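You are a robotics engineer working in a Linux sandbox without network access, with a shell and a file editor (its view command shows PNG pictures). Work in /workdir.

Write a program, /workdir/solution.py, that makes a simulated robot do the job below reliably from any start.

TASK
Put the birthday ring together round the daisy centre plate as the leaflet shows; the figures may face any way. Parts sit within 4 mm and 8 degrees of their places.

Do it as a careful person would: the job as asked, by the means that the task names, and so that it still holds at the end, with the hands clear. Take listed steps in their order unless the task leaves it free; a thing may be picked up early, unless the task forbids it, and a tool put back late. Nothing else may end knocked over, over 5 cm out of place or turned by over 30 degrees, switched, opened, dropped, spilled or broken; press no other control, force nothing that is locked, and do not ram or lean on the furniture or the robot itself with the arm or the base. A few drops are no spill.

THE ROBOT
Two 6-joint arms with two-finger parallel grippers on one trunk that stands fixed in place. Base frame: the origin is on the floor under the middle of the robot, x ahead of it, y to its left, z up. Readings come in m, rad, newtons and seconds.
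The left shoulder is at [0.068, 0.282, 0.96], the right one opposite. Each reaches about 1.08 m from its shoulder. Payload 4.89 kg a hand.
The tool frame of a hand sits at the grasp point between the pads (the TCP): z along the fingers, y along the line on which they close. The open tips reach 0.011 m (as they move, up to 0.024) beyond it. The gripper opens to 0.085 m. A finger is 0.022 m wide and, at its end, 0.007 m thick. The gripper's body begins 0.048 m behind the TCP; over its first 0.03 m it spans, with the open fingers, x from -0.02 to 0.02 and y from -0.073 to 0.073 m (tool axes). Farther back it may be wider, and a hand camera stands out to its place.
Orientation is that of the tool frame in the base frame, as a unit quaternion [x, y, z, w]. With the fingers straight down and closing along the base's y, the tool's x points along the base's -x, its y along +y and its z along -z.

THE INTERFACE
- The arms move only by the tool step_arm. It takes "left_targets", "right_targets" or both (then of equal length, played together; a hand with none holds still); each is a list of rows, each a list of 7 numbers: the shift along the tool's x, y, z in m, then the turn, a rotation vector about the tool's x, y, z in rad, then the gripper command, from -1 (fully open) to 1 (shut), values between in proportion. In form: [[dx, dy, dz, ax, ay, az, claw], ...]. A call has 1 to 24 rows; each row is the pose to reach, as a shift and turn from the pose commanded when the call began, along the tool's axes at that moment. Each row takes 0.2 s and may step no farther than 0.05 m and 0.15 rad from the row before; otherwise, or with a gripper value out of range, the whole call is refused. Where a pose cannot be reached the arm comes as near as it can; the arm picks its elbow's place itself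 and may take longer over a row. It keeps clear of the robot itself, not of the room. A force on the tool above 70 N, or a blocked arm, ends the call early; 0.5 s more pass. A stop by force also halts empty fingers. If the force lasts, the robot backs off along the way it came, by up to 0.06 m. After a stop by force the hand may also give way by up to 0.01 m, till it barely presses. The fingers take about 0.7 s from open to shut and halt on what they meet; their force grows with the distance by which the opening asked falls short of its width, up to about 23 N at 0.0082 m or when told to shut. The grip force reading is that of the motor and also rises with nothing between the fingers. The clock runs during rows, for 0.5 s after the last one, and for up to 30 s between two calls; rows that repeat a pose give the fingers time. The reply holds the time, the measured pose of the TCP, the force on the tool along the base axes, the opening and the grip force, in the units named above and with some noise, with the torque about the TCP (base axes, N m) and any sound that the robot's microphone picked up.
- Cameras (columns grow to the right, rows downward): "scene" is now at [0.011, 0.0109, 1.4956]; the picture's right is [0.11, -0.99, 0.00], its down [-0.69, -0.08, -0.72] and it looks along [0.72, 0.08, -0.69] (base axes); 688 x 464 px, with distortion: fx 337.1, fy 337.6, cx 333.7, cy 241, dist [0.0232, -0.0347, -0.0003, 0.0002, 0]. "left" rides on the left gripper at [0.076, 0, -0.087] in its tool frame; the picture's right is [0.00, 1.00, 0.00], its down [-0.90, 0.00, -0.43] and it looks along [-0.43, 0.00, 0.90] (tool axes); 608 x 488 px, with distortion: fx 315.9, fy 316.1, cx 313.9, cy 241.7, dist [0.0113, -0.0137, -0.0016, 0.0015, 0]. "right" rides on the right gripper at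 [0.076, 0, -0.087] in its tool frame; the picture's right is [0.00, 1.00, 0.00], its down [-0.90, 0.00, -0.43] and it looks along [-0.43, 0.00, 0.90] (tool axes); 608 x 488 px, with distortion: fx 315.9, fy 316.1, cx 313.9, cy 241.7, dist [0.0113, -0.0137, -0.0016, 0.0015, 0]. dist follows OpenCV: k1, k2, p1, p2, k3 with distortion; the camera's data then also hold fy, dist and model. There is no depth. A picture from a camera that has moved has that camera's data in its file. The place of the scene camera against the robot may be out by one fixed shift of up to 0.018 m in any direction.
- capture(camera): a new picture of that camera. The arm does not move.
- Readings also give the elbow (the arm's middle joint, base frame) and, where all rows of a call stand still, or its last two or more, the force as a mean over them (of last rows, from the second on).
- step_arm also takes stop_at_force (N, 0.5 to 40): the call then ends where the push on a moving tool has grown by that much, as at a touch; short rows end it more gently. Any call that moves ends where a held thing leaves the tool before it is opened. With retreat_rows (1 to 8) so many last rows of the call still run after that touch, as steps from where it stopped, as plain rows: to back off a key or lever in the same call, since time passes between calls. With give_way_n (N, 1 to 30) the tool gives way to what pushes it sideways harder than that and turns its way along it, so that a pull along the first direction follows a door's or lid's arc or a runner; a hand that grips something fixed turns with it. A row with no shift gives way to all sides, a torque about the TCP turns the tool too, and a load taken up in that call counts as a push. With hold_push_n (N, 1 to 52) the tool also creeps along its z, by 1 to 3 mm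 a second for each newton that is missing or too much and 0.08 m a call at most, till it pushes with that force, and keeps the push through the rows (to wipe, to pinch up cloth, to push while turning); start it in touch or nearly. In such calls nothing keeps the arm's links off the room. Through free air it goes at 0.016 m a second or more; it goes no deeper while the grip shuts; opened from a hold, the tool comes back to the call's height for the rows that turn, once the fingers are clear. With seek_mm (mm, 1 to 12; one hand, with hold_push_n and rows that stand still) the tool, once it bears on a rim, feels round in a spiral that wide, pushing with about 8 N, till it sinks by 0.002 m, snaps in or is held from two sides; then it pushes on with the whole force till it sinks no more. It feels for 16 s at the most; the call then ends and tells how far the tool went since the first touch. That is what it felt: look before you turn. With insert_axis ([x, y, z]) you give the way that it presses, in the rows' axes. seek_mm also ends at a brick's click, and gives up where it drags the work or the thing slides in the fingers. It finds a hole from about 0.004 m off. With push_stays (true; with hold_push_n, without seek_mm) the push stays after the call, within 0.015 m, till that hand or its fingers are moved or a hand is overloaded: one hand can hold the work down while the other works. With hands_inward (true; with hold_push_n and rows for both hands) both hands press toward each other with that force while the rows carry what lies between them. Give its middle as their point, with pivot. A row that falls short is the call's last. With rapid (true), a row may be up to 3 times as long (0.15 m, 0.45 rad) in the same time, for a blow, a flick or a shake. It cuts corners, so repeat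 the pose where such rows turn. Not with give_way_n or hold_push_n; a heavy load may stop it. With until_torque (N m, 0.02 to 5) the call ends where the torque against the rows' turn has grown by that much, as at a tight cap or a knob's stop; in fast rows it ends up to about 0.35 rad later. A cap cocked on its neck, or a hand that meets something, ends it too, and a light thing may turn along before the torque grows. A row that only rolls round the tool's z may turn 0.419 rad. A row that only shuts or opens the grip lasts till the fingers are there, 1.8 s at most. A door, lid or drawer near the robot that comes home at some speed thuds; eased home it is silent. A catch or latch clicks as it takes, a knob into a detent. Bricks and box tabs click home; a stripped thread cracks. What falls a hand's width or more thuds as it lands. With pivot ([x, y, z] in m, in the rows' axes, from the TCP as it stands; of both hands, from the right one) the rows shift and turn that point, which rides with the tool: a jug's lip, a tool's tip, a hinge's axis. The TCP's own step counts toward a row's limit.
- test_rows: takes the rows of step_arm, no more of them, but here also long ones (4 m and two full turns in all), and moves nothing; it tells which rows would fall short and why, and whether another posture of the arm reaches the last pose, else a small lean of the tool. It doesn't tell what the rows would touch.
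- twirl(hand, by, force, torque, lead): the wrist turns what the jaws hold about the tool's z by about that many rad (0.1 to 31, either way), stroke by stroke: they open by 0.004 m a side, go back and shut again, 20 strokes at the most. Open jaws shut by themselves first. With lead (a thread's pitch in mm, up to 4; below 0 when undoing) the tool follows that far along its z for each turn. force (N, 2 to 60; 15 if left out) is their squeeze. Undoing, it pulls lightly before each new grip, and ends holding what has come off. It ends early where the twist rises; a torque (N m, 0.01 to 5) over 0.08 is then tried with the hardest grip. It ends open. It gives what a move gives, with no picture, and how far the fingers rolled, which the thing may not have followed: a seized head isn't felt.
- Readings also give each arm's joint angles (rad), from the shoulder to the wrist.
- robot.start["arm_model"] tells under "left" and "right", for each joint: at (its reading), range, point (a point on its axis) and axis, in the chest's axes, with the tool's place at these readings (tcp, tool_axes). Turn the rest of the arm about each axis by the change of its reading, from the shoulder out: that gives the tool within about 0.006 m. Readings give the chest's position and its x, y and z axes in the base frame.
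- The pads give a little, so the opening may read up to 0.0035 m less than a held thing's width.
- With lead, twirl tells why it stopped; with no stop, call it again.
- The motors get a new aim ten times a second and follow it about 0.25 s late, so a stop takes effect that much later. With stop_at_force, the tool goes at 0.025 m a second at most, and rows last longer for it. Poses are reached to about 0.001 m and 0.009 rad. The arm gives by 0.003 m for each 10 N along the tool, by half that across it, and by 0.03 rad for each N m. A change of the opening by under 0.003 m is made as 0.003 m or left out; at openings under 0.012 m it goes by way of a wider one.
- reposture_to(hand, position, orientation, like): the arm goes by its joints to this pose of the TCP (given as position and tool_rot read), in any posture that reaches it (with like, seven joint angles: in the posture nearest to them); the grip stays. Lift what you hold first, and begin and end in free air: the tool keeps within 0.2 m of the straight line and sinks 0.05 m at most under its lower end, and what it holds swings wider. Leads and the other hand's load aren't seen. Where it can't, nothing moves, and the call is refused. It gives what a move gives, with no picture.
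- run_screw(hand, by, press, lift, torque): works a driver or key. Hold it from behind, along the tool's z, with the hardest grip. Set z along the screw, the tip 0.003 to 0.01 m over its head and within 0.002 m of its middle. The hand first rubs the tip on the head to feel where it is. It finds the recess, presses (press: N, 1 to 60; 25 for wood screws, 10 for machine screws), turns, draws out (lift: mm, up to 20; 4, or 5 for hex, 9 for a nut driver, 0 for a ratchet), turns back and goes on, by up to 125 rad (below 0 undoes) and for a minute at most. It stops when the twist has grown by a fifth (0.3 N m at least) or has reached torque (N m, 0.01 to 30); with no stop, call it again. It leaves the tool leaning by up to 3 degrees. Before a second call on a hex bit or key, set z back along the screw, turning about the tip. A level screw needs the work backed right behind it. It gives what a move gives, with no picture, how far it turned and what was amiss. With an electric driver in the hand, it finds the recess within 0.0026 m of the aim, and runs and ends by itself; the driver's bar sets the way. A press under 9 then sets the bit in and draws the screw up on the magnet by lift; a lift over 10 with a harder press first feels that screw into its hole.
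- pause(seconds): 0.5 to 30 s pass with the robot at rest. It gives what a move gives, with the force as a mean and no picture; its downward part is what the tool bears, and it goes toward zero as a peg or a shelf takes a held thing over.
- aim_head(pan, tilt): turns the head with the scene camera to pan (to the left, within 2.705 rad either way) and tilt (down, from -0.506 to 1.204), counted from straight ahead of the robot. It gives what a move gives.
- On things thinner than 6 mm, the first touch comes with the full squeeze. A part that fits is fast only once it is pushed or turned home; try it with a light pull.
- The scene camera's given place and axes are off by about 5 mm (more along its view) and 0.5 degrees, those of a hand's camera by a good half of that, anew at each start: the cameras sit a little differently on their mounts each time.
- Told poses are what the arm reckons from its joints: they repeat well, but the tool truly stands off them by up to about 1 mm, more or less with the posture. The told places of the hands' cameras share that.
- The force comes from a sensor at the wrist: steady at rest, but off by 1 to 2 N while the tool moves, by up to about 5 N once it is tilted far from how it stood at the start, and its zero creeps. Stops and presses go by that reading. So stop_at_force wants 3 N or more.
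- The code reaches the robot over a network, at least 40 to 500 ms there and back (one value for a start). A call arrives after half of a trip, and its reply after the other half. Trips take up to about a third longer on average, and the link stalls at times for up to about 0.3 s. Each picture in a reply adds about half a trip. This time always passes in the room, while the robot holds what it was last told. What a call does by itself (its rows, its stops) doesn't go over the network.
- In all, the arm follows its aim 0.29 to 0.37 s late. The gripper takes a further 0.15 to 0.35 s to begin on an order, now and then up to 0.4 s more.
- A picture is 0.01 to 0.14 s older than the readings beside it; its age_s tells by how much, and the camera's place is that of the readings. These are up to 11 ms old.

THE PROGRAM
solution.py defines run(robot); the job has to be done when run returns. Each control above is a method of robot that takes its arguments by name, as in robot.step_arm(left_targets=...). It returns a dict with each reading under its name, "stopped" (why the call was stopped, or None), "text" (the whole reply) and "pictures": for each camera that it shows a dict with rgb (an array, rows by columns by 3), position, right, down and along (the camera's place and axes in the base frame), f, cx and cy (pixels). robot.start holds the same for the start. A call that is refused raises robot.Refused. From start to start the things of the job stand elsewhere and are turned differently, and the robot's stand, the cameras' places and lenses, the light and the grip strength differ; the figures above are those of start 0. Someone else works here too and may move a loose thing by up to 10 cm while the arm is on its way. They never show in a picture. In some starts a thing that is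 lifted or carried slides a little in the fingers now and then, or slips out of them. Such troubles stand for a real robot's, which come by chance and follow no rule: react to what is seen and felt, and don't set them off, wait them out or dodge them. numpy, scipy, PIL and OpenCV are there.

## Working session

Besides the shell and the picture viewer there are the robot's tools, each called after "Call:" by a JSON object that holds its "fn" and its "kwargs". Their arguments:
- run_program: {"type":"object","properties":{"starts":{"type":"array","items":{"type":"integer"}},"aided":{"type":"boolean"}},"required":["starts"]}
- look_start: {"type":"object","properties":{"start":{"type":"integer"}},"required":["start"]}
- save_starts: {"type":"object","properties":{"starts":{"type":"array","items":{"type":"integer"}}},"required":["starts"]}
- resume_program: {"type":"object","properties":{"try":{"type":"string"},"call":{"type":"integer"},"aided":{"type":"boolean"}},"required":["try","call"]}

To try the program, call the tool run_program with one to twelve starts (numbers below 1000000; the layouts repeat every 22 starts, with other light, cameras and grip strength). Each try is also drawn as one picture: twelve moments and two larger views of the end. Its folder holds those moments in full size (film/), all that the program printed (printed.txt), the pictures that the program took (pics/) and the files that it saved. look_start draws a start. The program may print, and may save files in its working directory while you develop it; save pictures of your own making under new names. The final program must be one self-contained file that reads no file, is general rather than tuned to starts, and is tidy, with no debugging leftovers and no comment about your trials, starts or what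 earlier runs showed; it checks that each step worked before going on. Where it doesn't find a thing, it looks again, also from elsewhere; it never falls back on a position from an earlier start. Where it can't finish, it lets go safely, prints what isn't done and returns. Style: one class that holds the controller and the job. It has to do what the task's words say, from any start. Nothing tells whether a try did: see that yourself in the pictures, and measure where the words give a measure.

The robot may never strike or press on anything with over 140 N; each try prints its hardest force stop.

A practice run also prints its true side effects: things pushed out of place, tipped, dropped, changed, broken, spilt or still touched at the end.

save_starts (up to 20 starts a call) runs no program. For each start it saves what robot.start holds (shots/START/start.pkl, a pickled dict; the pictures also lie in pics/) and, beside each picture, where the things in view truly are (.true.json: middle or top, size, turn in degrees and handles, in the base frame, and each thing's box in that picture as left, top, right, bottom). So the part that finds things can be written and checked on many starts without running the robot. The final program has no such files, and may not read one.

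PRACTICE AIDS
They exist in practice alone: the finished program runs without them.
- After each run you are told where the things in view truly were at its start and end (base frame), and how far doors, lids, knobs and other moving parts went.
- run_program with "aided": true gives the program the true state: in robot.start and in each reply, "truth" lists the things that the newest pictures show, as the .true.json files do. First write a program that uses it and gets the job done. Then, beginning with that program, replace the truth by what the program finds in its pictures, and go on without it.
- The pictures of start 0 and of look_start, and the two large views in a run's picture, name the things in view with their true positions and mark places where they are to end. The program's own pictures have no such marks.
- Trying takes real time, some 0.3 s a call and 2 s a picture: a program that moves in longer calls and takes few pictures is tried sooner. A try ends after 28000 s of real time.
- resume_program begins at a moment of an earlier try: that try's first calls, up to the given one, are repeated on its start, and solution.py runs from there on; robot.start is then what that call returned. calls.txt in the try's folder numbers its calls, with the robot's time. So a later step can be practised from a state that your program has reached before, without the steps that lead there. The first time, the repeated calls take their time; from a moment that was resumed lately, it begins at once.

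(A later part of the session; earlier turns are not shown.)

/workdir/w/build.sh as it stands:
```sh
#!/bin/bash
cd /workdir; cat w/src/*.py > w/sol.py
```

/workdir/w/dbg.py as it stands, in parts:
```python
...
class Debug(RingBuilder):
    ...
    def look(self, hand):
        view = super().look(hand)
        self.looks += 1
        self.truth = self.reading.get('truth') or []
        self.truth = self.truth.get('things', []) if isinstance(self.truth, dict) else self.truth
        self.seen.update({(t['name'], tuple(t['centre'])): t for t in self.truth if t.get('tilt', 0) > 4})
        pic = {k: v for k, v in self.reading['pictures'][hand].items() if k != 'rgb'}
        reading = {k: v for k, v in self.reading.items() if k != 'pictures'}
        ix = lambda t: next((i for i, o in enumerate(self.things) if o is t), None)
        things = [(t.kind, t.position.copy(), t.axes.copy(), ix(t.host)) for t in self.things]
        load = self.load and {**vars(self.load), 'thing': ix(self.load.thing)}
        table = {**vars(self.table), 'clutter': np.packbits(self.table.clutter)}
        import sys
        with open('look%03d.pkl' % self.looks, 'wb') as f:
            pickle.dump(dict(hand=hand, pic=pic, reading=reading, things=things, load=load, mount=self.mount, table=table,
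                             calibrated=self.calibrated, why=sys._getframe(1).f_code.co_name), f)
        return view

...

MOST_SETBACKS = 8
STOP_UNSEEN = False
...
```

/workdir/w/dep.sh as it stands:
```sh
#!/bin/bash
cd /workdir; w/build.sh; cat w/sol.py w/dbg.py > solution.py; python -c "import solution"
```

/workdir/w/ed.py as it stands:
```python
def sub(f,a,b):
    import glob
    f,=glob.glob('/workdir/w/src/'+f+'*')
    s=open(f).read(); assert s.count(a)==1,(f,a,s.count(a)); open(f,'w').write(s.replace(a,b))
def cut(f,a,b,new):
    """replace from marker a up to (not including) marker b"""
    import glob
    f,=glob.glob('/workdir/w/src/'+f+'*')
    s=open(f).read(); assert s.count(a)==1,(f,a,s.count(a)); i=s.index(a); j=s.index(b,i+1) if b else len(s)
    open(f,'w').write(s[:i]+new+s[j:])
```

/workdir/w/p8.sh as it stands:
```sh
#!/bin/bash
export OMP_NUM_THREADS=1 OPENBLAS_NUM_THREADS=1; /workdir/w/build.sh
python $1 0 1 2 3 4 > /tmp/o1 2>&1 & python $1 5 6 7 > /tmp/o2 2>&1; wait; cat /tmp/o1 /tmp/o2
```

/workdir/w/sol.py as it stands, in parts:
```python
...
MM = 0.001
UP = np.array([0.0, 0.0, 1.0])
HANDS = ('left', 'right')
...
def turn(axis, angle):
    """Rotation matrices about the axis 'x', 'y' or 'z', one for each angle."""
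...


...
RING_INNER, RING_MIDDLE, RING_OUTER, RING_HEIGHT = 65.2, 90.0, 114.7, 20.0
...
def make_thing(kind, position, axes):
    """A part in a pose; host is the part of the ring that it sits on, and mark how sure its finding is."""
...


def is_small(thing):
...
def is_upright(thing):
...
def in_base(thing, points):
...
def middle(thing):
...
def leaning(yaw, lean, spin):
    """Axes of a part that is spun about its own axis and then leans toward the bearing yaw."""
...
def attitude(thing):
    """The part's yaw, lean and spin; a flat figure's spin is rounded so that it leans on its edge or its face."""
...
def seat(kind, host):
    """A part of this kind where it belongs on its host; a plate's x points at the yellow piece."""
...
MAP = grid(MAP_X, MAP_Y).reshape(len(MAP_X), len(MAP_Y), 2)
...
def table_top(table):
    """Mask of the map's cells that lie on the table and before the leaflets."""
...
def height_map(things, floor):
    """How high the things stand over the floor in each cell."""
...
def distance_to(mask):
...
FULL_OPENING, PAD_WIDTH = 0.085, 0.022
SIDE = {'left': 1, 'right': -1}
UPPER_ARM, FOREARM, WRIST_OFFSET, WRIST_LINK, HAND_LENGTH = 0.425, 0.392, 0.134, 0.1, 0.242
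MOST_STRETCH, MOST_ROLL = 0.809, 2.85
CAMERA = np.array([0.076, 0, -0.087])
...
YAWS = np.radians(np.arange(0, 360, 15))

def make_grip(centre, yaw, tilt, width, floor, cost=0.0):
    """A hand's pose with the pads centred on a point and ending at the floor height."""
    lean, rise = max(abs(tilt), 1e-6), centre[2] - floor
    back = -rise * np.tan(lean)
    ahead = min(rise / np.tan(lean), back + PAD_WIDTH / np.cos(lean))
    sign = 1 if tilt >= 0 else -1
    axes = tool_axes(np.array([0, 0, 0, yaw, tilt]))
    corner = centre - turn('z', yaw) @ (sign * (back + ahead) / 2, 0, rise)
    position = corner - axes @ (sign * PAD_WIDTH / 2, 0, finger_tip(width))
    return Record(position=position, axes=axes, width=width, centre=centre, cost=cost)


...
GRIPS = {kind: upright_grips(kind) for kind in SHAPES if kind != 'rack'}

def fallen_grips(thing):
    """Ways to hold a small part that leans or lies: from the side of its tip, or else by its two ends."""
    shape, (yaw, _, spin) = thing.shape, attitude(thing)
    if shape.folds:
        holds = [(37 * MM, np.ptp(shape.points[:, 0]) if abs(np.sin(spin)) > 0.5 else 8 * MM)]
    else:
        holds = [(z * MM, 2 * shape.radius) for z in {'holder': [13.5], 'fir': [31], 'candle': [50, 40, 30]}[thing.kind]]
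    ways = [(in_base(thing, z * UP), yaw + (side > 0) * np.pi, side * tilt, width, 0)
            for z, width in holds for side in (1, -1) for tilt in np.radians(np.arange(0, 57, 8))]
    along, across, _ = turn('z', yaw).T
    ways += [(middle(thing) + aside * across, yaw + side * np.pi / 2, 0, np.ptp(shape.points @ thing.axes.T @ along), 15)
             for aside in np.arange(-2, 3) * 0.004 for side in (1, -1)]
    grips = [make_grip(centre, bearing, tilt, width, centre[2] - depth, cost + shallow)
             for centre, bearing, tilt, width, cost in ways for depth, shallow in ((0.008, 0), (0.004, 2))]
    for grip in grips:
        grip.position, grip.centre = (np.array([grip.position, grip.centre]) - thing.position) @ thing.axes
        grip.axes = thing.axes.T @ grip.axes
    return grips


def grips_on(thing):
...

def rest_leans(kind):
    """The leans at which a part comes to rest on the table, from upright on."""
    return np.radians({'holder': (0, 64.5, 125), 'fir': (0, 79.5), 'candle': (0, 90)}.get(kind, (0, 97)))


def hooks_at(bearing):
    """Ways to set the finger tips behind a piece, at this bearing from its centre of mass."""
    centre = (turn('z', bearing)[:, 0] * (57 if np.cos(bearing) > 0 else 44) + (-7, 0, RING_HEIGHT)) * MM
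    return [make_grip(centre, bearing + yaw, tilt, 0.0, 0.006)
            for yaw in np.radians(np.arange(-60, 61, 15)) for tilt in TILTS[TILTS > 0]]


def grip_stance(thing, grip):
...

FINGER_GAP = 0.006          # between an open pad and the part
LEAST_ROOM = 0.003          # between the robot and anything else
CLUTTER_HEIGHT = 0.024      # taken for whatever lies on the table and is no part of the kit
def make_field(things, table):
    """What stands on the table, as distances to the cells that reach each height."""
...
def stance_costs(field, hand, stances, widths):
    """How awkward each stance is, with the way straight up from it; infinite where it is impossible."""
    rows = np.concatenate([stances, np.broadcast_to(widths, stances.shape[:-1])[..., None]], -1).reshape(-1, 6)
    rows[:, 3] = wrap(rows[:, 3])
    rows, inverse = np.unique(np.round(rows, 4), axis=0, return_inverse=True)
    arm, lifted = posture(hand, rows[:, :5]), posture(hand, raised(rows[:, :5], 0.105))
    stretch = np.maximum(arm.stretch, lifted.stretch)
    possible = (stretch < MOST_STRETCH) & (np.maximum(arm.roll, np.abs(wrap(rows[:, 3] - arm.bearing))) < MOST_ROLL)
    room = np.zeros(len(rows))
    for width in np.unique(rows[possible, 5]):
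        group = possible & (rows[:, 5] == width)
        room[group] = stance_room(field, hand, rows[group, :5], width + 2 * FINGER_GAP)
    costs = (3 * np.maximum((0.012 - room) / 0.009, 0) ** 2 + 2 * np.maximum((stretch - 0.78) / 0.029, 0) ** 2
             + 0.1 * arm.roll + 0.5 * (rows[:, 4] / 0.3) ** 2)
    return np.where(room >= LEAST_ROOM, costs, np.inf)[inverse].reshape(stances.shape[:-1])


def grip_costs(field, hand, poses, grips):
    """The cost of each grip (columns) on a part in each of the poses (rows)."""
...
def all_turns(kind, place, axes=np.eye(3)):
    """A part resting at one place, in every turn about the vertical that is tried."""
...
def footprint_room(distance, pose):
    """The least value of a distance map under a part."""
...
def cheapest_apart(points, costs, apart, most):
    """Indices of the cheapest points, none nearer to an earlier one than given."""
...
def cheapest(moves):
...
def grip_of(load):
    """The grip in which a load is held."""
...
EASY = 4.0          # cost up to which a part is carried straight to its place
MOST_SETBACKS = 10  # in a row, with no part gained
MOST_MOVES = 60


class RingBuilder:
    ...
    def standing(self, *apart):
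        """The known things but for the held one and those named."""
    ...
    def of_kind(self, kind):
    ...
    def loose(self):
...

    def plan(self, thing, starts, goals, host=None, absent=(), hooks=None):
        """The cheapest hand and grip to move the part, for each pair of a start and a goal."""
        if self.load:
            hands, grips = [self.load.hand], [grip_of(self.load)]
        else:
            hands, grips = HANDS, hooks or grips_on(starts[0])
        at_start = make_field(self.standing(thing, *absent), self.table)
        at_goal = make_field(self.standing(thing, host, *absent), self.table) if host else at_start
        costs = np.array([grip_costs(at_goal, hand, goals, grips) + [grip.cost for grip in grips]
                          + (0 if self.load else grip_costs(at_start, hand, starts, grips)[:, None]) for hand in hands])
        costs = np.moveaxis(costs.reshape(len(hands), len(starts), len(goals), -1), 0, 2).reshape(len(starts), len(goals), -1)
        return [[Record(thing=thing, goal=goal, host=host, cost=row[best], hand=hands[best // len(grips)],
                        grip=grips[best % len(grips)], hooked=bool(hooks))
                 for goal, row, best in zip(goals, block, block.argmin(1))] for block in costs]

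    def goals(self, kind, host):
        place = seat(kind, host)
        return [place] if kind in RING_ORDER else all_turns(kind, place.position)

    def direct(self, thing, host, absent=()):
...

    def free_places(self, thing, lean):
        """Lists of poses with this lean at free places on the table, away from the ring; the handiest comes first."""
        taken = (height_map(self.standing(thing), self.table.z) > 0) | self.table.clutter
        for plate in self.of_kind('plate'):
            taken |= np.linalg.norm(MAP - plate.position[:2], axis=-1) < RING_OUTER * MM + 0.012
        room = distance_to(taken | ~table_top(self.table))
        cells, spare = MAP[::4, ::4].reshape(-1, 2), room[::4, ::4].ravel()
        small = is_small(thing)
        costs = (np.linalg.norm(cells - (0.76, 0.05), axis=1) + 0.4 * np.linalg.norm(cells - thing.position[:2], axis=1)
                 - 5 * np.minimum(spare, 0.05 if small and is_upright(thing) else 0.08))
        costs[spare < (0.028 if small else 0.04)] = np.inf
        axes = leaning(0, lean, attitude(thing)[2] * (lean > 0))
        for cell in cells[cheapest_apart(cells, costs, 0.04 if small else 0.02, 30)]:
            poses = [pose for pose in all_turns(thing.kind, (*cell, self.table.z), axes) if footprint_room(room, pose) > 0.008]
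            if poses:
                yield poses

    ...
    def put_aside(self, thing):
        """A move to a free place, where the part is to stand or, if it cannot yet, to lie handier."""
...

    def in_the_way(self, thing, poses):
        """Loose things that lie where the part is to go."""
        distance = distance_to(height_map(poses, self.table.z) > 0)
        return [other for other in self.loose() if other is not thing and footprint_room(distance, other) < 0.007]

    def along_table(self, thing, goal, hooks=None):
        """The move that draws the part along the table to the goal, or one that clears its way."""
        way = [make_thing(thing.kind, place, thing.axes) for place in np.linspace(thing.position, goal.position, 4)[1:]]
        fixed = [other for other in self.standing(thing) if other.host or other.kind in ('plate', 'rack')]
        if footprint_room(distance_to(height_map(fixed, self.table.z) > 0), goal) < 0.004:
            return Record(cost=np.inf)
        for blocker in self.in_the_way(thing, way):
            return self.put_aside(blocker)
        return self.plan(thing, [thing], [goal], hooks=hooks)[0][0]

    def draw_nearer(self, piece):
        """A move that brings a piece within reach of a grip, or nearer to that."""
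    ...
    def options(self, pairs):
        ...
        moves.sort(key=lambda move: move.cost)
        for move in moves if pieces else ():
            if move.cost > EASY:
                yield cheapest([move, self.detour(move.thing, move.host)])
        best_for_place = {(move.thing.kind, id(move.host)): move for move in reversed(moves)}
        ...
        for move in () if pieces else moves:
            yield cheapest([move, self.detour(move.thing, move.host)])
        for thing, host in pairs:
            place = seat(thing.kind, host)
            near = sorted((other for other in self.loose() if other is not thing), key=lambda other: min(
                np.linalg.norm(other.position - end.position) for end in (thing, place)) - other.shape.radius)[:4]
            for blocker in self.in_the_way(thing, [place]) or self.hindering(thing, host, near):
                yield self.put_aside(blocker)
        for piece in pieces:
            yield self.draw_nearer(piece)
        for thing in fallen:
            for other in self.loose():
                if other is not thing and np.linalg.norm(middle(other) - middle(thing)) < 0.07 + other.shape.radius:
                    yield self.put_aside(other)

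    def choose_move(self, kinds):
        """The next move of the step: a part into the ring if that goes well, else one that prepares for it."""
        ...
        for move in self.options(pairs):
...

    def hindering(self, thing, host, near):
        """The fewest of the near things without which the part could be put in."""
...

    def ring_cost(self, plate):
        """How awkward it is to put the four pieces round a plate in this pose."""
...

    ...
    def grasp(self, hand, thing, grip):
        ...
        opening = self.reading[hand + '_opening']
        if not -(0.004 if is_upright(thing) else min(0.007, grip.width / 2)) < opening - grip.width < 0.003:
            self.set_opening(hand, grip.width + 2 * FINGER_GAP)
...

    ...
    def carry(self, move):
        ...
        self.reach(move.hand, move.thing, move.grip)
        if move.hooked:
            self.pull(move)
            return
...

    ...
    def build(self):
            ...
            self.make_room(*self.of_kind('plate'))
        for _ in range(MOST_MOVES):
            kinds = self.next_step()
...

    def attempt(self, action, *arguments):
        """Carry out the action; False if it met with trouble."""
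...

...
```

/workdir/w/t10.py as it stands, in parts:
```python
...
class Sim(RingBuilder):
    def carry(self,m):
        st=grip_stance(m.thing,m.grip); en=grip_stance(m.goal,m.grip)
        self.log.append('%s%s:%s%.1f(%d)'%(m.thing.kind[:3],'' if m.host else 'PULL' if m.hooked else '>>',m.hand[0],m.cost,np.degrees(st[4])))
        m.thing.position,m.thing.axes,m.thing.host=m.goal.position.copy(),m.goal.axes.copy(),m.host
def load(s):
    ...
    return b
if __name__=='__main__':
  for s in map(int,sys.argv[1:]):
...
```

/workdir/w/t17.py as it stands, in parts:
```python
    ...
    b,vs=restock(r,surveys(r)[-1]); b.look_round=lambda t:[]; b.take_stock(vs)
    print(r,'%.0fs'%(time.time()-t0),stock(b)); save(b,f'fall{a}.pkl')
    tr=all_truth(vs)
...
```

Call:
{"fn": "resume_program", "kwargs": {"try": "016_start3", "call": 149, "aided": true}}

```text
start 3: the program ran to its end; ended at 20340 s after 7312 calls; force stops 0; side effects: none; picture: runs/018_start3/film.png
truly, at the start (base frame, m): daisy centre plate middle [0.75, 0.1, 0.75], turned -12.0 degrees; green ring piece middle [0.857, 0.314, 0.75], turned -4.0 degrees; brass candle holder middle [0.95, 0.056, 0.752], turned 122.0 degrees; cream candle middle [0.831, -0.053, 0.779], turned -83.0 degrees; heart figure middle [0.954, -0.29, 0.764], turned 22.0 degrees; yellow ring piece middle [0.665, 0.36, 0.75], turned 7.0 degrees; brass candle holder middle [0.63, -0.172, 0.752], turned -46.0 degrees; cream candle middle [0.837, -0.106, 0.779], turned -83.0 degrees; daisy figure middle [0.752, -0.306, 0.767], turned 163.0 degrees; orange ring piece middle [0.979, 0.27, 0.75], turned -164.0 degrees; brass candle holder middle [0.625, -0.107, 0.752], turned 64.0 degrees; cream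 candle middle [0.844, -0.158, 0.779], turned -83.0 degrees; ladybird figure middle [0.902, 0.137, 0.77], turned -167.0 degrees; blue ring piece middle [0.764, 0.345, 0.75], turned 0.0 degrees; brass candle holder middle [1.041, -0.236, 0.752], turned -56.0 degrees; cream candle middle [0.85, -0.211, 0.779], turned -83.0 degrees
truly, at the end (base frame, m): daisy centre plate middle [0.75, 0.1, 0.75], turned -12.0 degrees; green ring piece middle [0.857, 0.314, 0.75], turned -4.0 degrees; brass candle holder middle [0.952, 0.079, 0.752], turned 148.0 degrees; cream candle middle [0.831, -0.053, 0.779], turned -84.0 degrees; heart figure middle [0.955, -0.291, 0.764], turned 24.0 degrees; yellow ring piece middle [0.665, 0.36, 0.75], turned 7.0 degrees; brass candle holder middle [0.63, -0.172, 0.752], turned -46.0 degrees; cream candle middle [0.837, -0.105, 0.779], turned -96.0 degrees; daisy figure middle [0.736, -0.327, 0.747], turned 124.0 degrees; orange ring piece middle [0.979, 0.27, 0.75], turned -164.0 degrees; brass candle holder middle [0.625, -0.107, 0.752], turned 64.0 degrees; cream candle middle [0.844, -0.158, 0.779], turned -81.0 degrees; ladybird figure middle [0.919, 0.141, 0.77], turned 165.0 degrees; blue ring piece middle [0.764, 0.345, 0.75], turned 0.0 degrees; brass candle holder middle [1.041, -0.224, 0.752], turned -33.0 degrees; cream candle middle [0.85, -0.212, 0.779], turned -69.0 degrees
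0.1] tilt 0
20169.4   feel 0.5 [0.4 0.7]  [-1.8  2.8  0.3]
20176.7   #1604 load 0.9230769230769231 moved [-0.1 -0.1 -0. ] [ 0. -0. -0.] err [ 0.5 -0.5 -0.3  0.4] tilt 0 open 8.1
20181.2   feel 2.4 [-0.1  0.2]  [-1.1  2.6  2.2]
20184.6   #1605 confirm ladybird True 0.84/93 moved [0.  0.1 0. ] err [ 1.  -0.6 -0.3  0.1] tilt 0
20184.6 MOVE ladybird left to table cost 0.2 [920.  140.4] [920. 140.] [-14.9   8. ] [-15.   8.]
20201.9   #1606 confirm ladybird True 0.81/93 moved [0. 0. 0.] err [ 1.  -0.6 -0.3  0.4] tilt 0
20206.8   feel 0.4 [0.  0.2]  [-1.3  2.6  0.3]
20213.8   #1607 load 0.875 moved [-0.4  0.  -0.4] [-0.  -0.1 -0. ] err [ 0.7 -0.7 -0.5  0.3] tilt 0 open 8.1
20218.3   feel 2.8 [ 0.6 -0.4]  [-1.8  2.5  3.7]
20221.7   #1608 confirm ladybird True 0.78/93 moved [-0.2  0.4  0. ] err [ 0.5 -1.  -0.3 -0. ] tilt 0
20221.7 MOVE ladybird left to table cost 0.2 [920.5 140. ] [920. 140.] [-15.   8.] [-15.   8.]
20238.9   #1609 confirm ladybird True 0.81/94 moved [-0.3  0.  -0. ] err [ 0.2 -0.9 -0.3  0.2] tilt 0
20243.6   feel 0.2 [-0.3 -0.5]  [-1.2  3.  -0.2]
20250.7   #1610 load 0.875 moved [-0.4  0.1 -0.4] [-0.  -0.1 -0. ] err [ 0.8 -0.3  0.1 -0.1] tilt 0 open 8.1
20255.5   feel 2.4 [ 0.3 -0. ] stop [-1.3  2.4  0.6]
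20258.9   #1611 confirm ladybird True 0.83/93 moved [-0.2 -0.1  0. ] err [-0.  -1.1 -0.3  0.1] tilt 0
20258.9 MOVE ladybird left to table cost 0.2 [920.  139.9] [920. 140.] [-14.9   8. ] [-15.   8.]
20277.9   #1612 confirm ladybird True 0.83/93 moved [ 0.2  0.3 -0. ] err [ 0.2 -0.8 -0.3  0.4] tilt 0
20282.6   feel 0.4 [ 0.5 -0.2]  [-1.3  2.5  0.3]
20289.8   #1613 load 0.8846153846153846 moved [-0.2 -0.1 -0.2] [ 0.  -0.1 -0. ] err [ 0.7 -1.1  0.1 -0.1] tilt 0 open 8.1
20294.4   feel 2.1 [-0.  -0.3]  [-2.5  3.3  4. ]
20297.8   #1614 confirm ladybird True 0.82/92 moved [-0.5  0.2 -0. ] err [ 0.3 -0.9 -0.3 -0.1] tilt 0
20297.8 MOVE ladybird left to table cost 0.2 [919.3 140.1] [920. 140.] [-15.1   8. ] [-15.   8.]
20316.0   #1615 confirm ladybird True 0.75/93 moved [ 0.2 -0.   0. ] err [ 0.5 -0.9 -0.3 -0.7] tilt 0
20320.7   feel -0.0 [ 0.3 -0.2]  [-1.1  2.7  0.5]
20327.9   #1616 load 0.8076923076923077 moved [-0.3  0.1 -0.3] [-0.  -0.1  0. ] err [ 0.1 -1.  -0.  -0.1] tilt 0 open 8.1
20332.4   feel 2.1 [ 0.1 -0.4]  [-1.6  3.   3.2]
20335.8   #1617 confirm ladybird True 0.80/116 moved [-0.3  0.6 -0. ] err [ 0.7 -0.9 -0.3 -0.3] tilt 0
Setback: the work makes no headway
Not put in: yellow, green, blue, orange, holder, daisy, heart, fir, ladybird, candle
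```

```bash
cd /workdir; head -40 runs/018_start3/printed.txt | cut -c1-220; du -sh runs/018_start3; cd runs/018_start3; ls pics | wc -l
```

```text
 373.1   #16 close holder 3 0.80 -> 0.77 [952.   79.2 751.9] [85.3 62.7 14.9] err [ 0.   0.3 -0.  -0. ] tilt 64
 387.5   #17 close holder 1 0.73 -> 0.72 [1041.8 -224.1  751. ] [88.4 62.6  8. ] err [ 0.8  0.  -0.9  0. ] tilt 64
 413.4   #21 close daisy 4 0.72 -> 0.77 [ 735.8 -327.5  747.2] [-145.7   96.1   90. ] err [-0.3 -0.6  0.2 -0.1] tilt 97
 413.4 stock z 0.7402 unseen [] ra93 pl87 ye90 or96 bl95 gr92 ho87 ho83 fi74 he90 la76 ca92 ca88 ca85 ca80 ho76 ho71 da77
 413.4   TRUE brass candle holder [0.952, 0.079, 0.752] yaw 148.0 tilt 64 [0.729, 0.775]
 413.4   TRUE daisy figure [0.736, -0.327, 0.747] yaw 124.0 tilt 97 [0.735, 0.759]
 413.4   TRUE brass candle holder [1.041, -0.224, 0.752] yaw -33.0 tilt 64 [0.729, 0.775]
 413.4 MOVE ladybird left to table cost 0.3 [902.1 136.5] [920. 140.] [13.6  8. ] [-15.   8.]
 442.8   #22 confirm ladybird True 0.74/92 moved [ 0.5  0.1 -0. ] err [ 0.6 -0.3  0.7  0.7] tilt 0
 447.6   feel 0.4 [ 0.  -0.1]  [ 0.5 -0.3  0.7]
 455.6   #23 load 0.8846153846153846 moved [-0.1  0.1 -0.2] [-0.  0. -0.] err [ 0.3 -0.4  0.7 -0.3] tilt 0 open 8.1
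 460.2   feel 2.8 [0.6 0.4]  [-0.4  0.   4.2]
 463.5   #24 confirm ladybird True 0.82/93 moved [-0.3  0.   0. ] err [ 0.1 -0.5 -0.3 -0.5] tilt 0
 463.5 MOVE ladybird left to table cost 0.2 [920.1 140.5] [920. 140.] [-15.5   8. ] [-15.   8.]
 483.4   #25 confirm ladybird True 0.79/92 moved [0.2 0.1 0. ] err [ 0.3 -0.4 -0.3 -0.1] tilt 0
 488.4   feel 0.2 [-0.3  0.5]  [ 0.1 -0.5  0.5]
 495.4   #26 load 0.8333333333333334 moved [-0.5  0.  -0.6] [-0.  -0.1 -0. ] err [ 0.4 -1.1  0.6  0. ] tilt 1 open 8.1
 500.1   feel 2.5 [-0.1  0.6] stop [ 0.4 -0.4  1.3]
 503.5   #27 confirm ladybird True 0.82/93 moved [-0.4  0.1  0. ] err [ 0.6 -0.6 -0.3  0.6] tilt 0
 503.5 MOVE ladybird left to table cost 0.2 [919.6 140.4] [920. 140.] [-14.4   8. ] [-15.   8.]
 521.5   #28 confirm ladybird True 0.81/93 moved [ 0.1 -0.3  0. ] err [ 0.7 -0.9 -0.3  0.1] tilt 0
 526.3   feel -0.1 [-0.1 -0.4]  [ 0.1 -0.4  0.8]
 533.5   #29 load 0.84 moved [-0.2  0.3 -0.3] [-0. -0.  0.] err [ 0.8 -0.4  0.3  0. ] tilt 1 open 8.1
 538.0   feel 2.5 [0.1 0.1]  [-0.7 -0.1  5.5]
 541.7   #30 confirm ladybird True 0.78/93 moved [-0.1 -0.3 -0. ] err [ 0.7 -0.3 -0.3 -0.4] tilt 0
 541.7 MOVE ladybird left to table cost 0.2 [919.7 139.7] [920. 140.] [-15.4   8. ] [-15.   8.]
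 562.0   #31 confirm ladybird True 0.82/93 moved [-0. -0.  0.] err [ 0.7 -0.3 -0.3  0.7] tilt 0
 566.7   feel 1.0 [0.1 0.2]  [ 0.1 -0.5  0.7]
 573.8   #32 load 0.8461538461538461 moved [-0.3  0.1 -0.4] [-0.  -0.1  0. ] err [ 1.1 -1.2 -0.3  0. ] tilt 0 open 8.1
 578.3   feel 2.4 [-0.2  0.7]  [-0.7 -0.4  4.2]
 581.7   #33 confirm ladybird True 0.80/93 moved [-0.4  0.2  0. ] err [ 0.7 -0.2 -0.3  1.8] tilt 0
 581.7 MOVE ladybird left to table cost 0.2 [919.7 140.8] [920. 140.] [-13.2   8. ] [-15.   8.]
 600.8   #34 confirm ladybird True 0.80/93 moved [-0.1 -0.2  0. ] err [ 0.6 -0.3 -0.3  1.7] tilt 0
 605.5   feel 0.4 [-0.2  0.4]  [ 0.  -0.3  1. ]
 612.6   #35 load 0.8461538461538461 moved [-0.  -0.1 -0. ] [ 0. -0. -0.] err [ 0.6 -1.2 -0.7  0.1] tilt 0 open 8.1
 617.1   feel 1.9 [0.3 0.1]  [ 0.1 -0.5  4. ]
 620.5   #36 confirm ladybird True 0.78/94 moved [-0.2  0.4  0. ] err [ 0.3 -0.7 -0.3  0.6] tilt 0
 620.5 MOVE ladybird left to table cost 0.2 [920.3 140.3] [920. 140.] [-14.4   8. ] [-15.   8.]
 640.0   #37 confirm ladybird True 0.80/93 moved [ 0.1 -0.1  0. ] err [ 0.4 -0.9 -0.3  0.6] tilt 0
 644.8   feel 0.1 [-0.   0.1]  [ 0.  -0.8  0.8]
605M	runs/018_start3
3234
```

```bash
cd /workdir; find runs/018_start3/pics -type f | sort -t/ -k4 -n | tail -n +100 | xargs rm; ls runs/018_start3/look* | tail -n +45 | xargs rm; cd w; python - <<'E'
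s=open('/workdir/w/dbg.py').read()
s=s.replace('''        view = super().look(hand)
        self.looks += 1
''','''        if self.looks > MOST_LOOKS:
            raise SystemExit
        view = super().look(hand)
        self.looks += 1
''')
s=s.replace("MOST_SETBACKS = 8","MOST_LOOKS = 220")
open('/workdir/w/dbg.py','w').write(s)
E
cat > x_rescue.py <<'E'

class Rescue(Debug):
    def next_step(self):
        return ['holder'] if any(not is_upright(t) for t in self.things) else []

MOST_LOOKS = 110
def run(robot):
    try:
        Rescue(robot).run()
    except SystemExit:
        print('stopped for study')
E
cat > t22.py <<'E'
from t10 import *
def fall(a):
    rd,table,th=pickle.load(open(f'fall{a}.pkl','rb')); b=Sim(Record(start=rd,Refused=KeyError)); b.table=table; b.log=[]
    b.things=[make_thing(*t[:3]) for t in th]
    for t,o in zip(b.things,th): t.host=None if o[3] is None else b.things[o[3]]
    return b
def deg(t): return np.degrees(attitude(t)).round()
if __name__=='__main__':
  for a in sys.argv[1:]:
    b=fall(a)
    for t in b.loose():
        if is_upright(t): continue
        t0=time.time(); g=grips_on(t); f=make_field(b.standing(t),b.table)
        c=np.array([grip_costs(f,h,[t],g)[0] for h in HANDS]); ok=np.isfinite(c)
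        st=np.degrees([grip_stance(t,x)[4] for x in g]).round()
        m=b.put_aside(t)
        print(a,t.kind,middle(t),deg(t),'tilts',sorted(set(st[ok.any(0)].astype(int).tolist())),'->',('%.1f %s lean %s %s %s'%(m.cost,m.hand,deg(m.goal)[1],np.degrees(grip_stance(t,m.grip)[3:]).round(),np.degrees(grip_stance(m.goal,m.grip)[3:]).round()) if np.isfinite(m.cost) else 'NONE'),'%.0fs'%(time.time()-t0),flush=True)
E
timeout 550 ./p8.sh t22.py
```

```text
0 holder [0.95 0.08 0.75] [86. 61.  7.] tilts [] -> NONE 7s
0 holder [ 1.04 -0.22  0.75] [88. 63.  4.] tilts [] -> NONE 5s
0 daisy [ 0.74 -0.33  0.75] [-147.   94.   90.] tilts [] -> NONE 6s
1 holder [0.73 0.05 0.75] [-51.  63.   7.] tilts [-40, -32, -24, -16, -8, 0, 8, 16] -> 3.8 left lean 0.0 [-51. -24.] [-22.  39.] 1s
1 holder [ 0.86 -0.07  0.75] [35. 62.  1.] tilts [0] -> 11.1 right lean 0.0 [-145.    0.] [-91. -62.] 1s
2 holder [0.67 0.04 0.75] [127.  64.  -4.] tilts [-56, -48, -40, -32, -24, -16, -8, 0, 8, 16, 24, 32, 40, 48] -> 3.8 left lean 0.0 [-53.  40.] [-26. -24.] 1s
3 daisy [1.   0.13 0.75] [59. 77. -0.] tilts [] -> NONE 8s
4 holder [0.8  0.16 0.77] [-64.  35.   8.] tilts [] -> NONE 12s
4 fir [0.68 0.13 0.76] [-54. 107.  -4.] tilts [-16, -8, 0, 8, 16] -> 8.8 left lean 80.0 [-54.  -8.] [-90.  19.] 5s
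4 candle [ 1.08 -0.    0.75] [-103.   77.   -9.] tilts [] -> NONE 15s
5 holder [ 0.72 -0.05  0.77] [ 5. 64.  1.] tilts [-24, -16, -8, 0, 8, 16] -> 3.9 right lean 0.0 [  5. -24.] [29. 40.] 1s
5 fir [ 0.68 -0.12  0.75] [86. 77.  5.] tilts [0] -> 12.5 left lean 80.0 [-4.  0.] [-90.   0.] 12s
5 daisy [ 0.62 -0.05  0.75] [152.  96.  90.] tilts [-56, -48, -40, -32, -24, -16, -8, 0, 8, 16, 24, 32, 40, 48] -> 11.7 left lean 0.0 [-28.  48.] [ 15. -48.] 1s
5 candle [1.   0.05 0.75] [-37.  91.  -7.] tilts [] -> NONE 15s
5 candle [ 0.9  -0.24  0.75] [-19. 111.   2.] tilts [-8, 0, 8] -> 14.4 right lean 90.0 [-19.  -8.] [15. 13.] 10s
6 holder [0.88 0.21 0.77] [96. 37.  7.] tilts [-56, -48, -40, -32, -24, -16, -8, 0, 8, 16, 24, 32, 40, 48, 56] -> 3.0 left lean 0.0 [ 96. -16.] [-22.  21.] 0s
6 fir [0.69 0.01 0.75] [-110.   78.    5.] tilts [0] -> 8.5 left lean 80.0 [-110.   -0.] [ 0. -2.] 9s
6 ladybird [0.94 0.27 0.75] [168.  95.  90.] tilts [0, 8, 16, 24, 32, 40] -> 10.4 left lean 0.0 [-12.  40.] [105. -55.] 1s
6 daisy [0.85 0.15 0.77] [109. 114.  90.] tilts [0] -> NONE 9s
6 candle [ 1.07 -0.28  0.78] [ 0. 30. 34.] tilts [] -> NONE 11s
7 holder [ 0.67 -0.19  0.75] [-25.  61.  -2.] tilts [-56, -48, -40, -32, -24, -16, -8, 0, 8, 16, 24, 32, 40] -> 3.4 right lean 0.0 [-25. -32.] [17. 29.] 1s
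7 holder [ 0.91 -0.58  0.75] [-51. 169.  11.] tilts [] -> NONE 11s
7 fir [ 1.06 -0.18  0.75] [68. 77.  4.] tilts [] -> NONE 7s
7 heart [ 0.65 -0.02  0.75] [171.  99.  90.] tilts [-40, -32, -24, -16, -8, 0, 8, 16, 24, 32, 40] -> 12.7 left lean 0.0 [-9. 32.] [ 45. -67.] 1s
7 ladybird [0.94 0.03 0.75] [30. 97. 90.] tilts [] -> NONE 7s
7 daisy [ 1.   -0.06  0.75] [-61.  95.  90.] tilts [] -> NONE 7s
7 candle [ 0.85 -0.23  0.76] [-98.  90.  -1.] tilts [0] -> 18.0 right lean 90.0 [-8. -0.] [60.  0.] 24s
```

```bash
cd /workdir/w; python - <<'E'
from ed import *
sub('40','''def make_grip(centre, yaw, tilt, width, floor, cost=0.0):
    """A hand's pose with the pads centred on a point and ending at the floor height."""''','''def make_grip(centre, yaw, tilt, width, floor, cost=0.0, slack=0.004):
    """A hand's pose with the pads centred on a point and ending at the floor height.

    The fingers may close by the slack beyond the width and still hold the part as meant.
    """''')
sub('40','width=width, centre=centre, cost=cost)','width=width, centre=centre, cost=cost, slack=slack)')
cut('40','def fallen_grips(thing):','def rest_leans','''def fallen_grips(thing, ways):
    """Grips, in the frame of a part that has fallen, for rows (centre, yaw, tilt, width, slack) in the base frame."""
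    grips = [make_grip(centre, yaw, tilt, width, centre[2] - depth, cost, slack)
             for centre, yaw, tilt, width, slack in ways for depth, cost in ((0.008, 0), (0.004, 2))]
    for grip in grips:
        grip.position, grip.centre = (np.array([grip.position, grip.centre]) - thing.position) @ thing.axes
        grip.axes = thing.axes.T @ grip.axes
    return grips


def square_grips(thing):
    """Ways to hold a fallen part square across its axis, from the side of its tip, so that it can be stood up."""
    shape, (yaw, _, spin) = thing.shape, attitude(thing)
    if shape.folds:
        holds = [(37 * MM, np.ptp(shape.points[:, 0]) if abs(np.sin(spin)) > 0.5 else 8 * MM)]
    else:
        holds = [(z * MM, 2 * shape.radius) for z in {'holder': [13.5], 'fir': [31], 'candle': [50, 40, 30]}[thing.kind]]
    return fallen_grips(thing, [(in_base(thing, z * UP), yaw + (side > 0) * np.pi, side * tilt, width, min(0.007, width / 2))
                                for z, width in holds for side in (1, -1) for tilt in np.radians(np.arange(0, 57, 8))])


def loose_grips(thing):
    """Ways to pinch a fallen part from any side; it may swing round in the fingers, but it can be fetched."""
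    ways = []
    for yaw in YAWS:
        across = turn('z', yaw)[:, 1]
        extent = (in_base(thing, thing.shape.points) - middle(thing)) @ across
        centre, width = middle(thing) + across * (extent.max() + extent.min()) / 2, np.ceil(np.ptp(extent) / 0.004) * 0.004
        ways += [(centre, yaw, tilt, width, width - 0.005) for tilt in np.radians([0, 15, -15, 29, -29, 41, -41])
                 if width <= FULL_OPENING - 2 * FINGER_GAP]
    return fallen_grips(thing, ways)


def grips_on(thing):
    return square_grips(thing) if is_small(thing) and not is_upright(thing) else GRIPS[thing.kind]


''')
sub('50','FINGER_GAP = 0.006          # between an open pad and the part\n','')
sub('40','SIDE = {','FINGER_GAP = 0.006          # between an open pad and the part\nSIDE = {')
sub('40','MOST_STRETCH, MOST_ROLL = 0.809, 2.85','MOST_STRETCH, MOST_ROLL, MOST_TILT = 0.809, 2.85, 1.05')
sub('50','''    room = np.zeros(len(rows))
''','''    possible &= np.abs(rows[:, 4]) < MOST_TILT
    room = np.zeros(len(rows))
''')
cut('70','    def plan(self','    def goals(','''    def plan(self, thing, starts, goals, host=None, absent=(), grips=None):
        """The cheapest hand and grip to move the part, for each pair of a start and a goal."""
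        at_start = make_field(self.standing(thing, *absent), self.table)
        at_goal = make_field(self.standing(thing, host, *absent), self.table) if host else at_start
        if self.load:
            hands, grips, taking = [self.load.hand], [grip_of(self.load)], np.zeros((1, len(starts), 1))
        else:
            hands, grips = HANDS, grips or grips_on(starts[0])
            taking = np.array([grip_costs(at_start, hand, starts, grips) + [grip.cost for grip in grips] for hand in hands])
            usable = np.flatnonzero(np.isfinite(taking).any((0, 1))).tolist() or [0]
            grips, taking = [grips[i] for i in usable], taking[..., usable]
        costs = taking[:, :, None] + np.array([grip_costs(at_goal, hand, goals, grips) for hand in hands])[:, None]
        costs = np.moveaxis(costs, 0, 2).reshape(len(starts), len(goals), -1)
        return [[Record(thing=thing, goal=goal, host=host, cost=row[best], hand=hands[best // len(grips)],
                        grip=grips[best % len(grips)])
                 for goal, row, best in zip(goals, block, block.argmin(1))] for block in costs]

''')
cut('70','    def free_places(self','    def in_the_way','''    def free_places(self, thing, axes=np.eye(3), clear_of=()):
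        """Lists of poses at free places, away from the ring and the given poses; the handiest place comes first."""
        taken = (height_map(self.standing(thing), self.table.z) > 0) | self.table.clutter
        if clear_of:
            taken |= distance_to(height_map(clear_of, self.table.z) > 0) < 0.04
        for plate in self.of_kind('plate'):
            taken |= np.linalg.norm(MAP - plate.position[:2], axis=-1) < RING_OUTER * MM + 0.012
        room = distance_to(taken | ~table_top(self.table))
        cells, spare = MAP[::4, ::4].reshape(-1, 2), room[::4, ::4].ravel()
        small = is_small(thing)
        costs = (np.linalg.norm(cells - (0.76, 0.05), axis=1) + 0.4 * np.linalg.norm(cells - thing.position[:2], axis=1)
                 - 5 * np.minimum(spare, 0.05 if small and is_upright(thing) else 0.08))
        costs[spare < (0.028 if small else 0.04)] = np.inf
        for cell in cells[cheapest_apart(cells, costs, 0.04 if small else 0.02, 30)]:
            poses = [pose for pose in all_turns(thing.kind, (*cell, self.table.z), axes) if footprint_room(room, pose) > 0.008]
            if poses:
                yield poses

    def detour(self, thing, host, absent=(), places=None, grips=None):
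        """The best move to a free place from which the part can go on: to its host, or to a lesser lean."""
        best = Record(cost=np.inf)
        if not self.load and not np.isfinite(self.plan(thing, [thing], [thing], None, absent, grips)[0][0].cost):
            return best
        for tried, poses in enumerate(places or self.free_places(thing)):
            moves = self.plan(thing, [thing], poses, None, absent, grips)[0]
            if (host or not (self.load or is_upright(poses[0]))) and np.isfinite(cheapest(moves).cost):
                goals = self.goals(thing.kind, host) if host else next(self.free_places(thing, next_rest(poses[0])), poses)
                for move, onward in zip(moves, self.plan(thing, poses, goals, host, absent)):
                    move.cost = 2.5 + 0.3 * move.cost + cheapest(onward).cost
            best = cheapest([best, *moves])
            if best.cost < 3 + (0.3 if is_upright(thing) else 2) * tried:
                break
        return best

    def put_aside(self, thing, clear_of=(), absent=()):
        """A move to a free place, where the part is to stand or, if it cannot yet, to lie handier."""
        ways = [(np.eye(3), None)]
        if is_small(thing) and not is_upright(thing):
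            ways += [(next_rest(thing), None), (thing.axes, None), (thing.axes, loose_grips(thing))]
        for axes, grips in ways:
            move = self.detour(thing, None, absent, self.free_places(thing, axes, clear_of), grips)
            if np.isfinite(move.cost):
                break
        return move

''')
cut('40','def rest_leans','def hooks_at','''def next_rest(thing):
    """Axes of the attitude, next on the way to upright, in which a fallen part lies still on the table."""
    _, lean, spin = attitude(thing)
    rest = np.radians({'holder': 64.5, 'fir': 79.5, 'candle': 90}.get(thing.kind, 97))
    return leaning(0, rest, spin) if lean > rest + 0.2 else np.eye(3)


''')
sub('70','''            return self.put_aside(blocker)
        return self.plan(thing, [thing], [goal], hooks=hooks)[0][0]''','''            return self.put_aside(blocker, way)
        return self.plan(thing, [thing], [goal], grips=hooks)[0][0]''')
cut('70','''        for thing, host in pairs:
            place = seat(thing.kind, host)''','    def choose_move','''        for thing, host in pairs:
            place = seat(thing.kind, host)
            for blocker in self.in_the_way(thing, [place]) or self.hindering(thing, host):
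                yield self.put_aside(blocker, [thing, place])
        for piece in pieces:
            yield self.draw_nearer(piece)
        for thing in fallen:
            for blocker in self.hindering(thing, None):
                yield self.put_aside(blocker, [thing])

''')
cut('70','    def hindering(self','    def ring_cost','''    def hindering(self, thing, host):
        """The fewest loose things nearby without which the part could be put on the host, or else be stood up."""
        ends = [thing, seat(thing.kind, host)] if host else [thing]
        near = sorted((other for other in self.loose() if other is not thing), key=lambda other: min(
            np.linalg.norm(other.position - end.position) for end in ends) - other.shape.radius)[:4]
        for group in [[other] for other in near] + [near]:
            move = self.direct(thing, host, group) if host else self.put_aside(thing, absent=group)
            if np.isfinite(move.cost) or host and np.isfinite(self.detour(thing, host, group).cost):
                return group
        return []

''')
sub('70','''        if not -(0.004 if is_upright(thing) else min(0.007, grip.width / 2)) < opening - grip.width < 0.003:''','''        if not -grip.slack < opening - grip.width < 0.003:''')
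sub('70','        if move.hooked:\n','        if not move.grip.width:\n')
cut('70','        for _ in range(MOST_MOVES):','    def attempt','''        detours = 0
        while self.next_step():
            if detours == MOST_DETOURS:
                raise RuntimeError('the work makes no headway')
            move = self.choose_move(self.next_step())
            self.carry(move)
            detours = 0 if move.host else detours + 1

''')
sub('60','MOST_SETBACKS = 10  # in a row, with no part gained\nMOST_MOVES = 60\n','MOST_SETBACKS = 8   # in a row, with no part gained\nMOST_DETOURS = 8    # moves in a row that put no part in\n')
E
sed -i "s/'PULL' if m.hooked else/'PULL' if not m.grip.width else/" t10.py
python - <<'E'
s=open('/workdir/w/t22.py').read()
s=s.replace("'%.1f %s lean %s %s %s'%(m.cost,","'%s %.1f %s lean %s %s %s'%('LOOSE'*int(m.grip.slack>.0071),m.cost,").replace("'tilts',sorted(set(st[ok.any(0)].astype(int).tolist())),","")
open('/workdir/w/t22.py','w').write(s)
E
timeout 550 ./p8.sh t22.py
```

```text
0 holder [0.95 0.08 0.75] [86. 61.  7.] -> LOOSE 6.9 left lean 61.0 [-45.  29.] [-15.  29.] 1s
0 holder [ 1.04 -0.22  0.75] [88. 63.  4.] -> LOOSE 7.4 right lean 63.0 [15. 29.] [75. 29.] 1s
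0 daisy [ 0.74 -0.33  0.75] [-147.   94.   90.] -> LOOSE 14.0 right lean 94.0 [-105.  -15.] [165. -15.] 2s
1 holder [0.73 0.05 0.75] [-51.  63.   7.] ->  3.8 left lean 0.0 [-51. -24.] [-22.  39.] 0s
1 holder [ 0.86 -0.07  0.75] [35. 62.  1.] ->  7.2 right lean 62.0 [35. -0.] [-10.  -0.] 3s
2 holder [0.67 0.04 0.75] [127.  64.  -4.] ->  3.8 left lean 0.0 [-53.  40.] [-26. -24.] 0s
3 daisy [1.   0.13 0.75] [59. 77. -0.] -> LOOSE 8.4 left lean 77.0 [-15.  29.] [-75.  29.] 2s
4 holder [0.8  0.16 0.77] [-64.  35.   8.] -> LOOSE 4.8 left lean 35.0 [-135.   15.] [30. 15.] 1s
4 fir [0.68 0.13 0.76] [-54. 107.  -4.] ->  8.8 left lean 80.0 [-54.  -8.] [-90.  19.] 2s
4 candle [ 1.08 -0.    0.75] [-103.   77.   -9.] -> NONE 0s
5 holder [ 0.72 -0.05  0.77] [ 5. 64.  1.] ->  3.9 right lean 0.0 [  5. -24.] [29. 40.] 0s
5 fir [ 0.68 -0.12  0.75] [86. 77.  5.] -> LOOSE 7.6 left lean 77.0 [0. 0.] [-135.    0.] 4s
5 daisy [ 0.62 -0.05  0.75] [152.  96.  90.] ->  11.7 left lean 0.0 [-28.  48.] [ 15. -48.] 0s
5 candle [1.   0.05 0.75] [-37.  91.  -7.] -> LOOSE 13.5 left lean 91.0 [-15.  29.] [30. 29.] 2s
5 candle [ 0.9  -0.24  0.75] [-19. 111.   2.] ->  14.4 right lean 90.0 [-19.  -8.] [15. 13.] 3s
6 holder [0.88 0.21 0.77] [96. 37.  7.] ->  3.0 left lean 0.0 [ 96. -16.] [-22.  21.] 0s
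6 fir [0.69 0.01 0.75] [-110.   78.    5.] ->  8.3 left lean 78.0 [-110.   -0.] [-5. -0.] 4s
6 ladybird [0.94 0.27 0.75] [168.  95.  90.] ->  10.4 left lean 0.0 [-12.  40.] [105. -55.] 0s
6 daisy [0.85 0.15 0.77] [109. 114.  90.] -> LOOSE 8.4 left lean 114.0 [-105.   15.] [-45.  15.] 2s
6 candle [ 1.07 -0.28  0.78] [ 0. 30. 34.] -> NONE 0s
7 holder [ 0.67 -0.19  0.75] [-25.  61.  -2.] ->  3.4 right lean 0.0 [-25. -32.] [17. 29.] 0s
7 holder [ 0.91 -0.58  0.75] [-51. 169.  11.] -> NONE 0s
7 fir [ 1.06 -0.18  0.75] [68. 77.  4.] -> LOOSE 9.4 right lean 77.0 [15. 41.] [-0. 41.] 2s
7 heart [ 0.65 -0.02  0.75] [171.  99.  90.] ->  13.2 left lean 0.0 [-9. 40.] [ 45. -59.] 0s
7 ladybird [0.94 0.03 0.75] [30. 97. 90.] -> LOOSE 13.8 left lean 97.0 [-30.  15.] [-15.  15.] 3s
7 daisy [ 1.   -0.06  0.75] [-61.  95.  90.] -> LOOSE 13.9 right lean 95.0 [30. 29.] [15. 29.] 2s
7 candle [ 0.85 -0.23  0.76] [-98.  90.  -1.] -> LOOSE 12.8 right lean 90.0 [15. 15.] [30. 15.] 6s
```

```bash
cd /workdir/w; ./dep.sh; cat x_rescue.py >> ../solution.py
```

```text
(no output)
```

Call:
{"fn": "resume_program", "kwargs": {"try": "016_start3", "call": 149, "aided": true}}

```text
start 3: the program ran to its end; ended at 1082 s after 327 calls; force stops 0; side effects: none; picture: runs/019_start3/film.png
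truly, at the start (base frame, m): daisy centre plate middle [0.75, 0.1, 0.75], turned -12.0 degrees; green ring piece middle [0.857, 0.314, 0.75], turned -4.0 degrees; brass candle holder middle [0.95, 0.056, 0.752], turned 122.0 degrees; cream candle middle [0.831, -0.053, 0.779], turned -83.0 degrees; heart figure middle [0.954, -0.29, 0.764], turned 22.0 degrees; yellow ring piece middle [0.665, 0.36, 0.75], turned 7.0 degrees; brass candle holder middle [0.63, -0.172, 0.752], turned -46.0 degrees; cream candle middle [0.837, -0.106, 0.779], turned -83.0 degrees; daisy figure middle [0.752, -0.306, 0.767], turned 163.0 degrees; orange ring piece middle [0.979, 0.27, 0.75], turned -164.0 degrees; brass candle holder middle [0.625, -0.107, 0.752], turned 64.0 degrees; cream candle middle [0.844, -0.158, 0.779], turned -83.0 degrees; ladybird figure middle [0.902, 0.137, 0.77], turned -167.0 degrees; blue ring piece middle [0.764, 0.345, 0.75], turned 0.0 degrees; brass candle holder middle [1.041, -0.236, 0.752], turned -56.0 degrees; cream candle middle [0.85, -0.211, 0.779], turned -83.0 degrees
truly, at the end (base frame, m): daisy centre plate middle [0.75, 0.1, 0.75], turned -12.0 degrees; green ring piece middle [0.857, 0.314, 0.75], turned -4.0 degrees; brass candle holder middle [0.985, 0.093, 0.752], turned -22.0 degrees; cream candle middle [0.831, -0.053, 0.779], turned -84.0 degrees; heart figure middle [0.955, -0.291, 0.764], turned 24.0 degrees; yellow ring piece middle [0.665, 0.36, 0.75], turned 7.0 degrees; brass candle holder middle [0.63, -0.172, 0.752], turned -46.0 degrees; cream candle middle [0.837, -0.105, 0.779], turned -96.0 degrees; daisy figure middle [0.857, -0.316, 0.767], turned 16.0 degrees; orange ring piece middle [0.979, 0.27, 0.75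], turned -164.0 degrees; brass candle holder middle [0.625, -0.107, 0.752], turned 64.0 degrees; cream candle middle [0.844, -0.158, 0.779], turned -81.0 degrees; ladybird figure middle [0.902, 0.137, 0.77], turned -167.0 degrees; blue ring piece middle [0.764, 0.345, 0.75], turned 0.0 degrees; brass candle holder middle [0.944, -0.092, 0.752], turned -73.0 degrees; cream candle middle [0.85, -0.212, 0.779], turned -69.0 degrees
2 [-0.1  0. ]  [ 0.7 -0.4  1.5]
 787.5   #71 load 0.8085106382978723 moved [-0.3  0.2 -0.1] [0. 0. 0.] err [-0.3 -0.1  1.1 -0. ] tilt 1 open 27.6
 792.5   feel 2.7 [-0.   0.6] stop [ 0.6 -0.2  2. ]
 796.0   #72 confirm holder True 0.92/65 moved [0.1 0.5 0.1] err [-1.   0.2  0.3 -0. ] tilt 0
 796.0 MOVE holder right to table cost 4.3 [952.4 -98.6] [944. -92.] [148.2 -24. ] [73.1 40.5] LEAN 65->0 w28
 812.1   #73 confirm holder True 0.75/106 moved [ 0.2 -0.1 -0.1] err [-0.5  0.2  0.6  0. ] tilt 64
 816.3   feel -0.1 [ 0.1 -0.3]  [0.2 0.2 0.1]
 826.1   #74 load 0.6623376623376623 moved [0.2 0.1 0.4] [ 0.  0. -0.] err [-0.6 -0.8  0.5  0. ] tilt 2 open 27.6
 830.6   feel 2.4 [0.1 0.1]  [-2.8 -0.8  5.5]
 834.5   #75 confirm holder True 0.69/101 moved [0.7 1.4 0.2] err [0.6 1.5 0.3 0. ] tilt 0
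 834.5 MOVE daisy right to table cost 13.4 [ 757.5 -312.7] [ 823.4 -299.2] [-90.   0.] [-15.   0.] LEAN 96->96 w52
 846.9   #76 confirm daisy True 0.72/137 moved [0.  0.  0.1] err [-0.5 -0.2  0.6 -0.5] tilt 97
 851.0   feel 0.2 [-0.3  0. ]  [-0.4  0.   1.2]
 861.2   #77 load 0.7047619047619048 moved [-0.1 -0.1 -0.4] [ 0.  -0.1 -0.2] err [ 0.2 -1.   0.4 -0.8] tilt 96 open 49.9
 865.8   SLIP daisy from [ 823.7 -299.   750.6] tcp rise -0.3 stopped in row 9 (right hand): the force on the tool changed by as much as was asked; the commanded pose now lies on the row's line, as far along as the tool got
Setback: the daisy slipped out of the fingers
 977.5   #94 close daisy 4 0.49 -> 0.79 [ 889.  -324.4  747.6] [164.   97.7  90. ] err [-0.1 -0.3  0.6 -0.2] tilt 97
 977.5 stock z 0.7401 unseen [] ra86 pl87 ye93 or96 bl95 gr95 ho85 ho84 ho83 ho82 fi80 he88 la78 ca93 ca84 ca83 ca82 da78
 977.5   TRUE daisy figure [0.889, -0.324, 0.747] yaw 74.0 tilt 97 [0.736, 0.759]
 977.5 MOVE daisy right to table cost 10.5 [ 914.1 -331.6] [ 856. -316.] [-16.  48.] [-75.  -49.7] LEAN 98->0 w31
 986.7   #95 confirm daisy True 0.89/137 moved [-0.1  0.1 -0.3] err [-0.2 -0.2  0.3 -0.1] tilt 97
 990.9   feel -0.8 [0.  0.3]  [ 0.4 -0.2 -1.3]
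1001.5   #96 load 0.6164383561643836 moved [-0.4 -0.   0.4] [ 0.   0.1 -0.1] err [-0.4 -0.6  0.5 -1.7] tilt 2 open 30.4
1006.2   feel 3.0 [-0.4 -0.5] stop [-2.4 -1.7  2.7]
1009.6   #97 confirm daisy True 0.80/104 moved [1.1 0.5 0.1] err [-0.1  0.  -0.3 -0.1] tilt 0
1069.9 stock z 0.7401 unseen [] ra87 pl86 ye92 or95 bl94 gr94 ho84 ho83 ho80 ho79 fi77 he87 la77 da84 ca91 ca84 ca82 ca80
Not put in: yellow, green, blue, orange, holder, daisy, heart, fir, ladybird, candle
```

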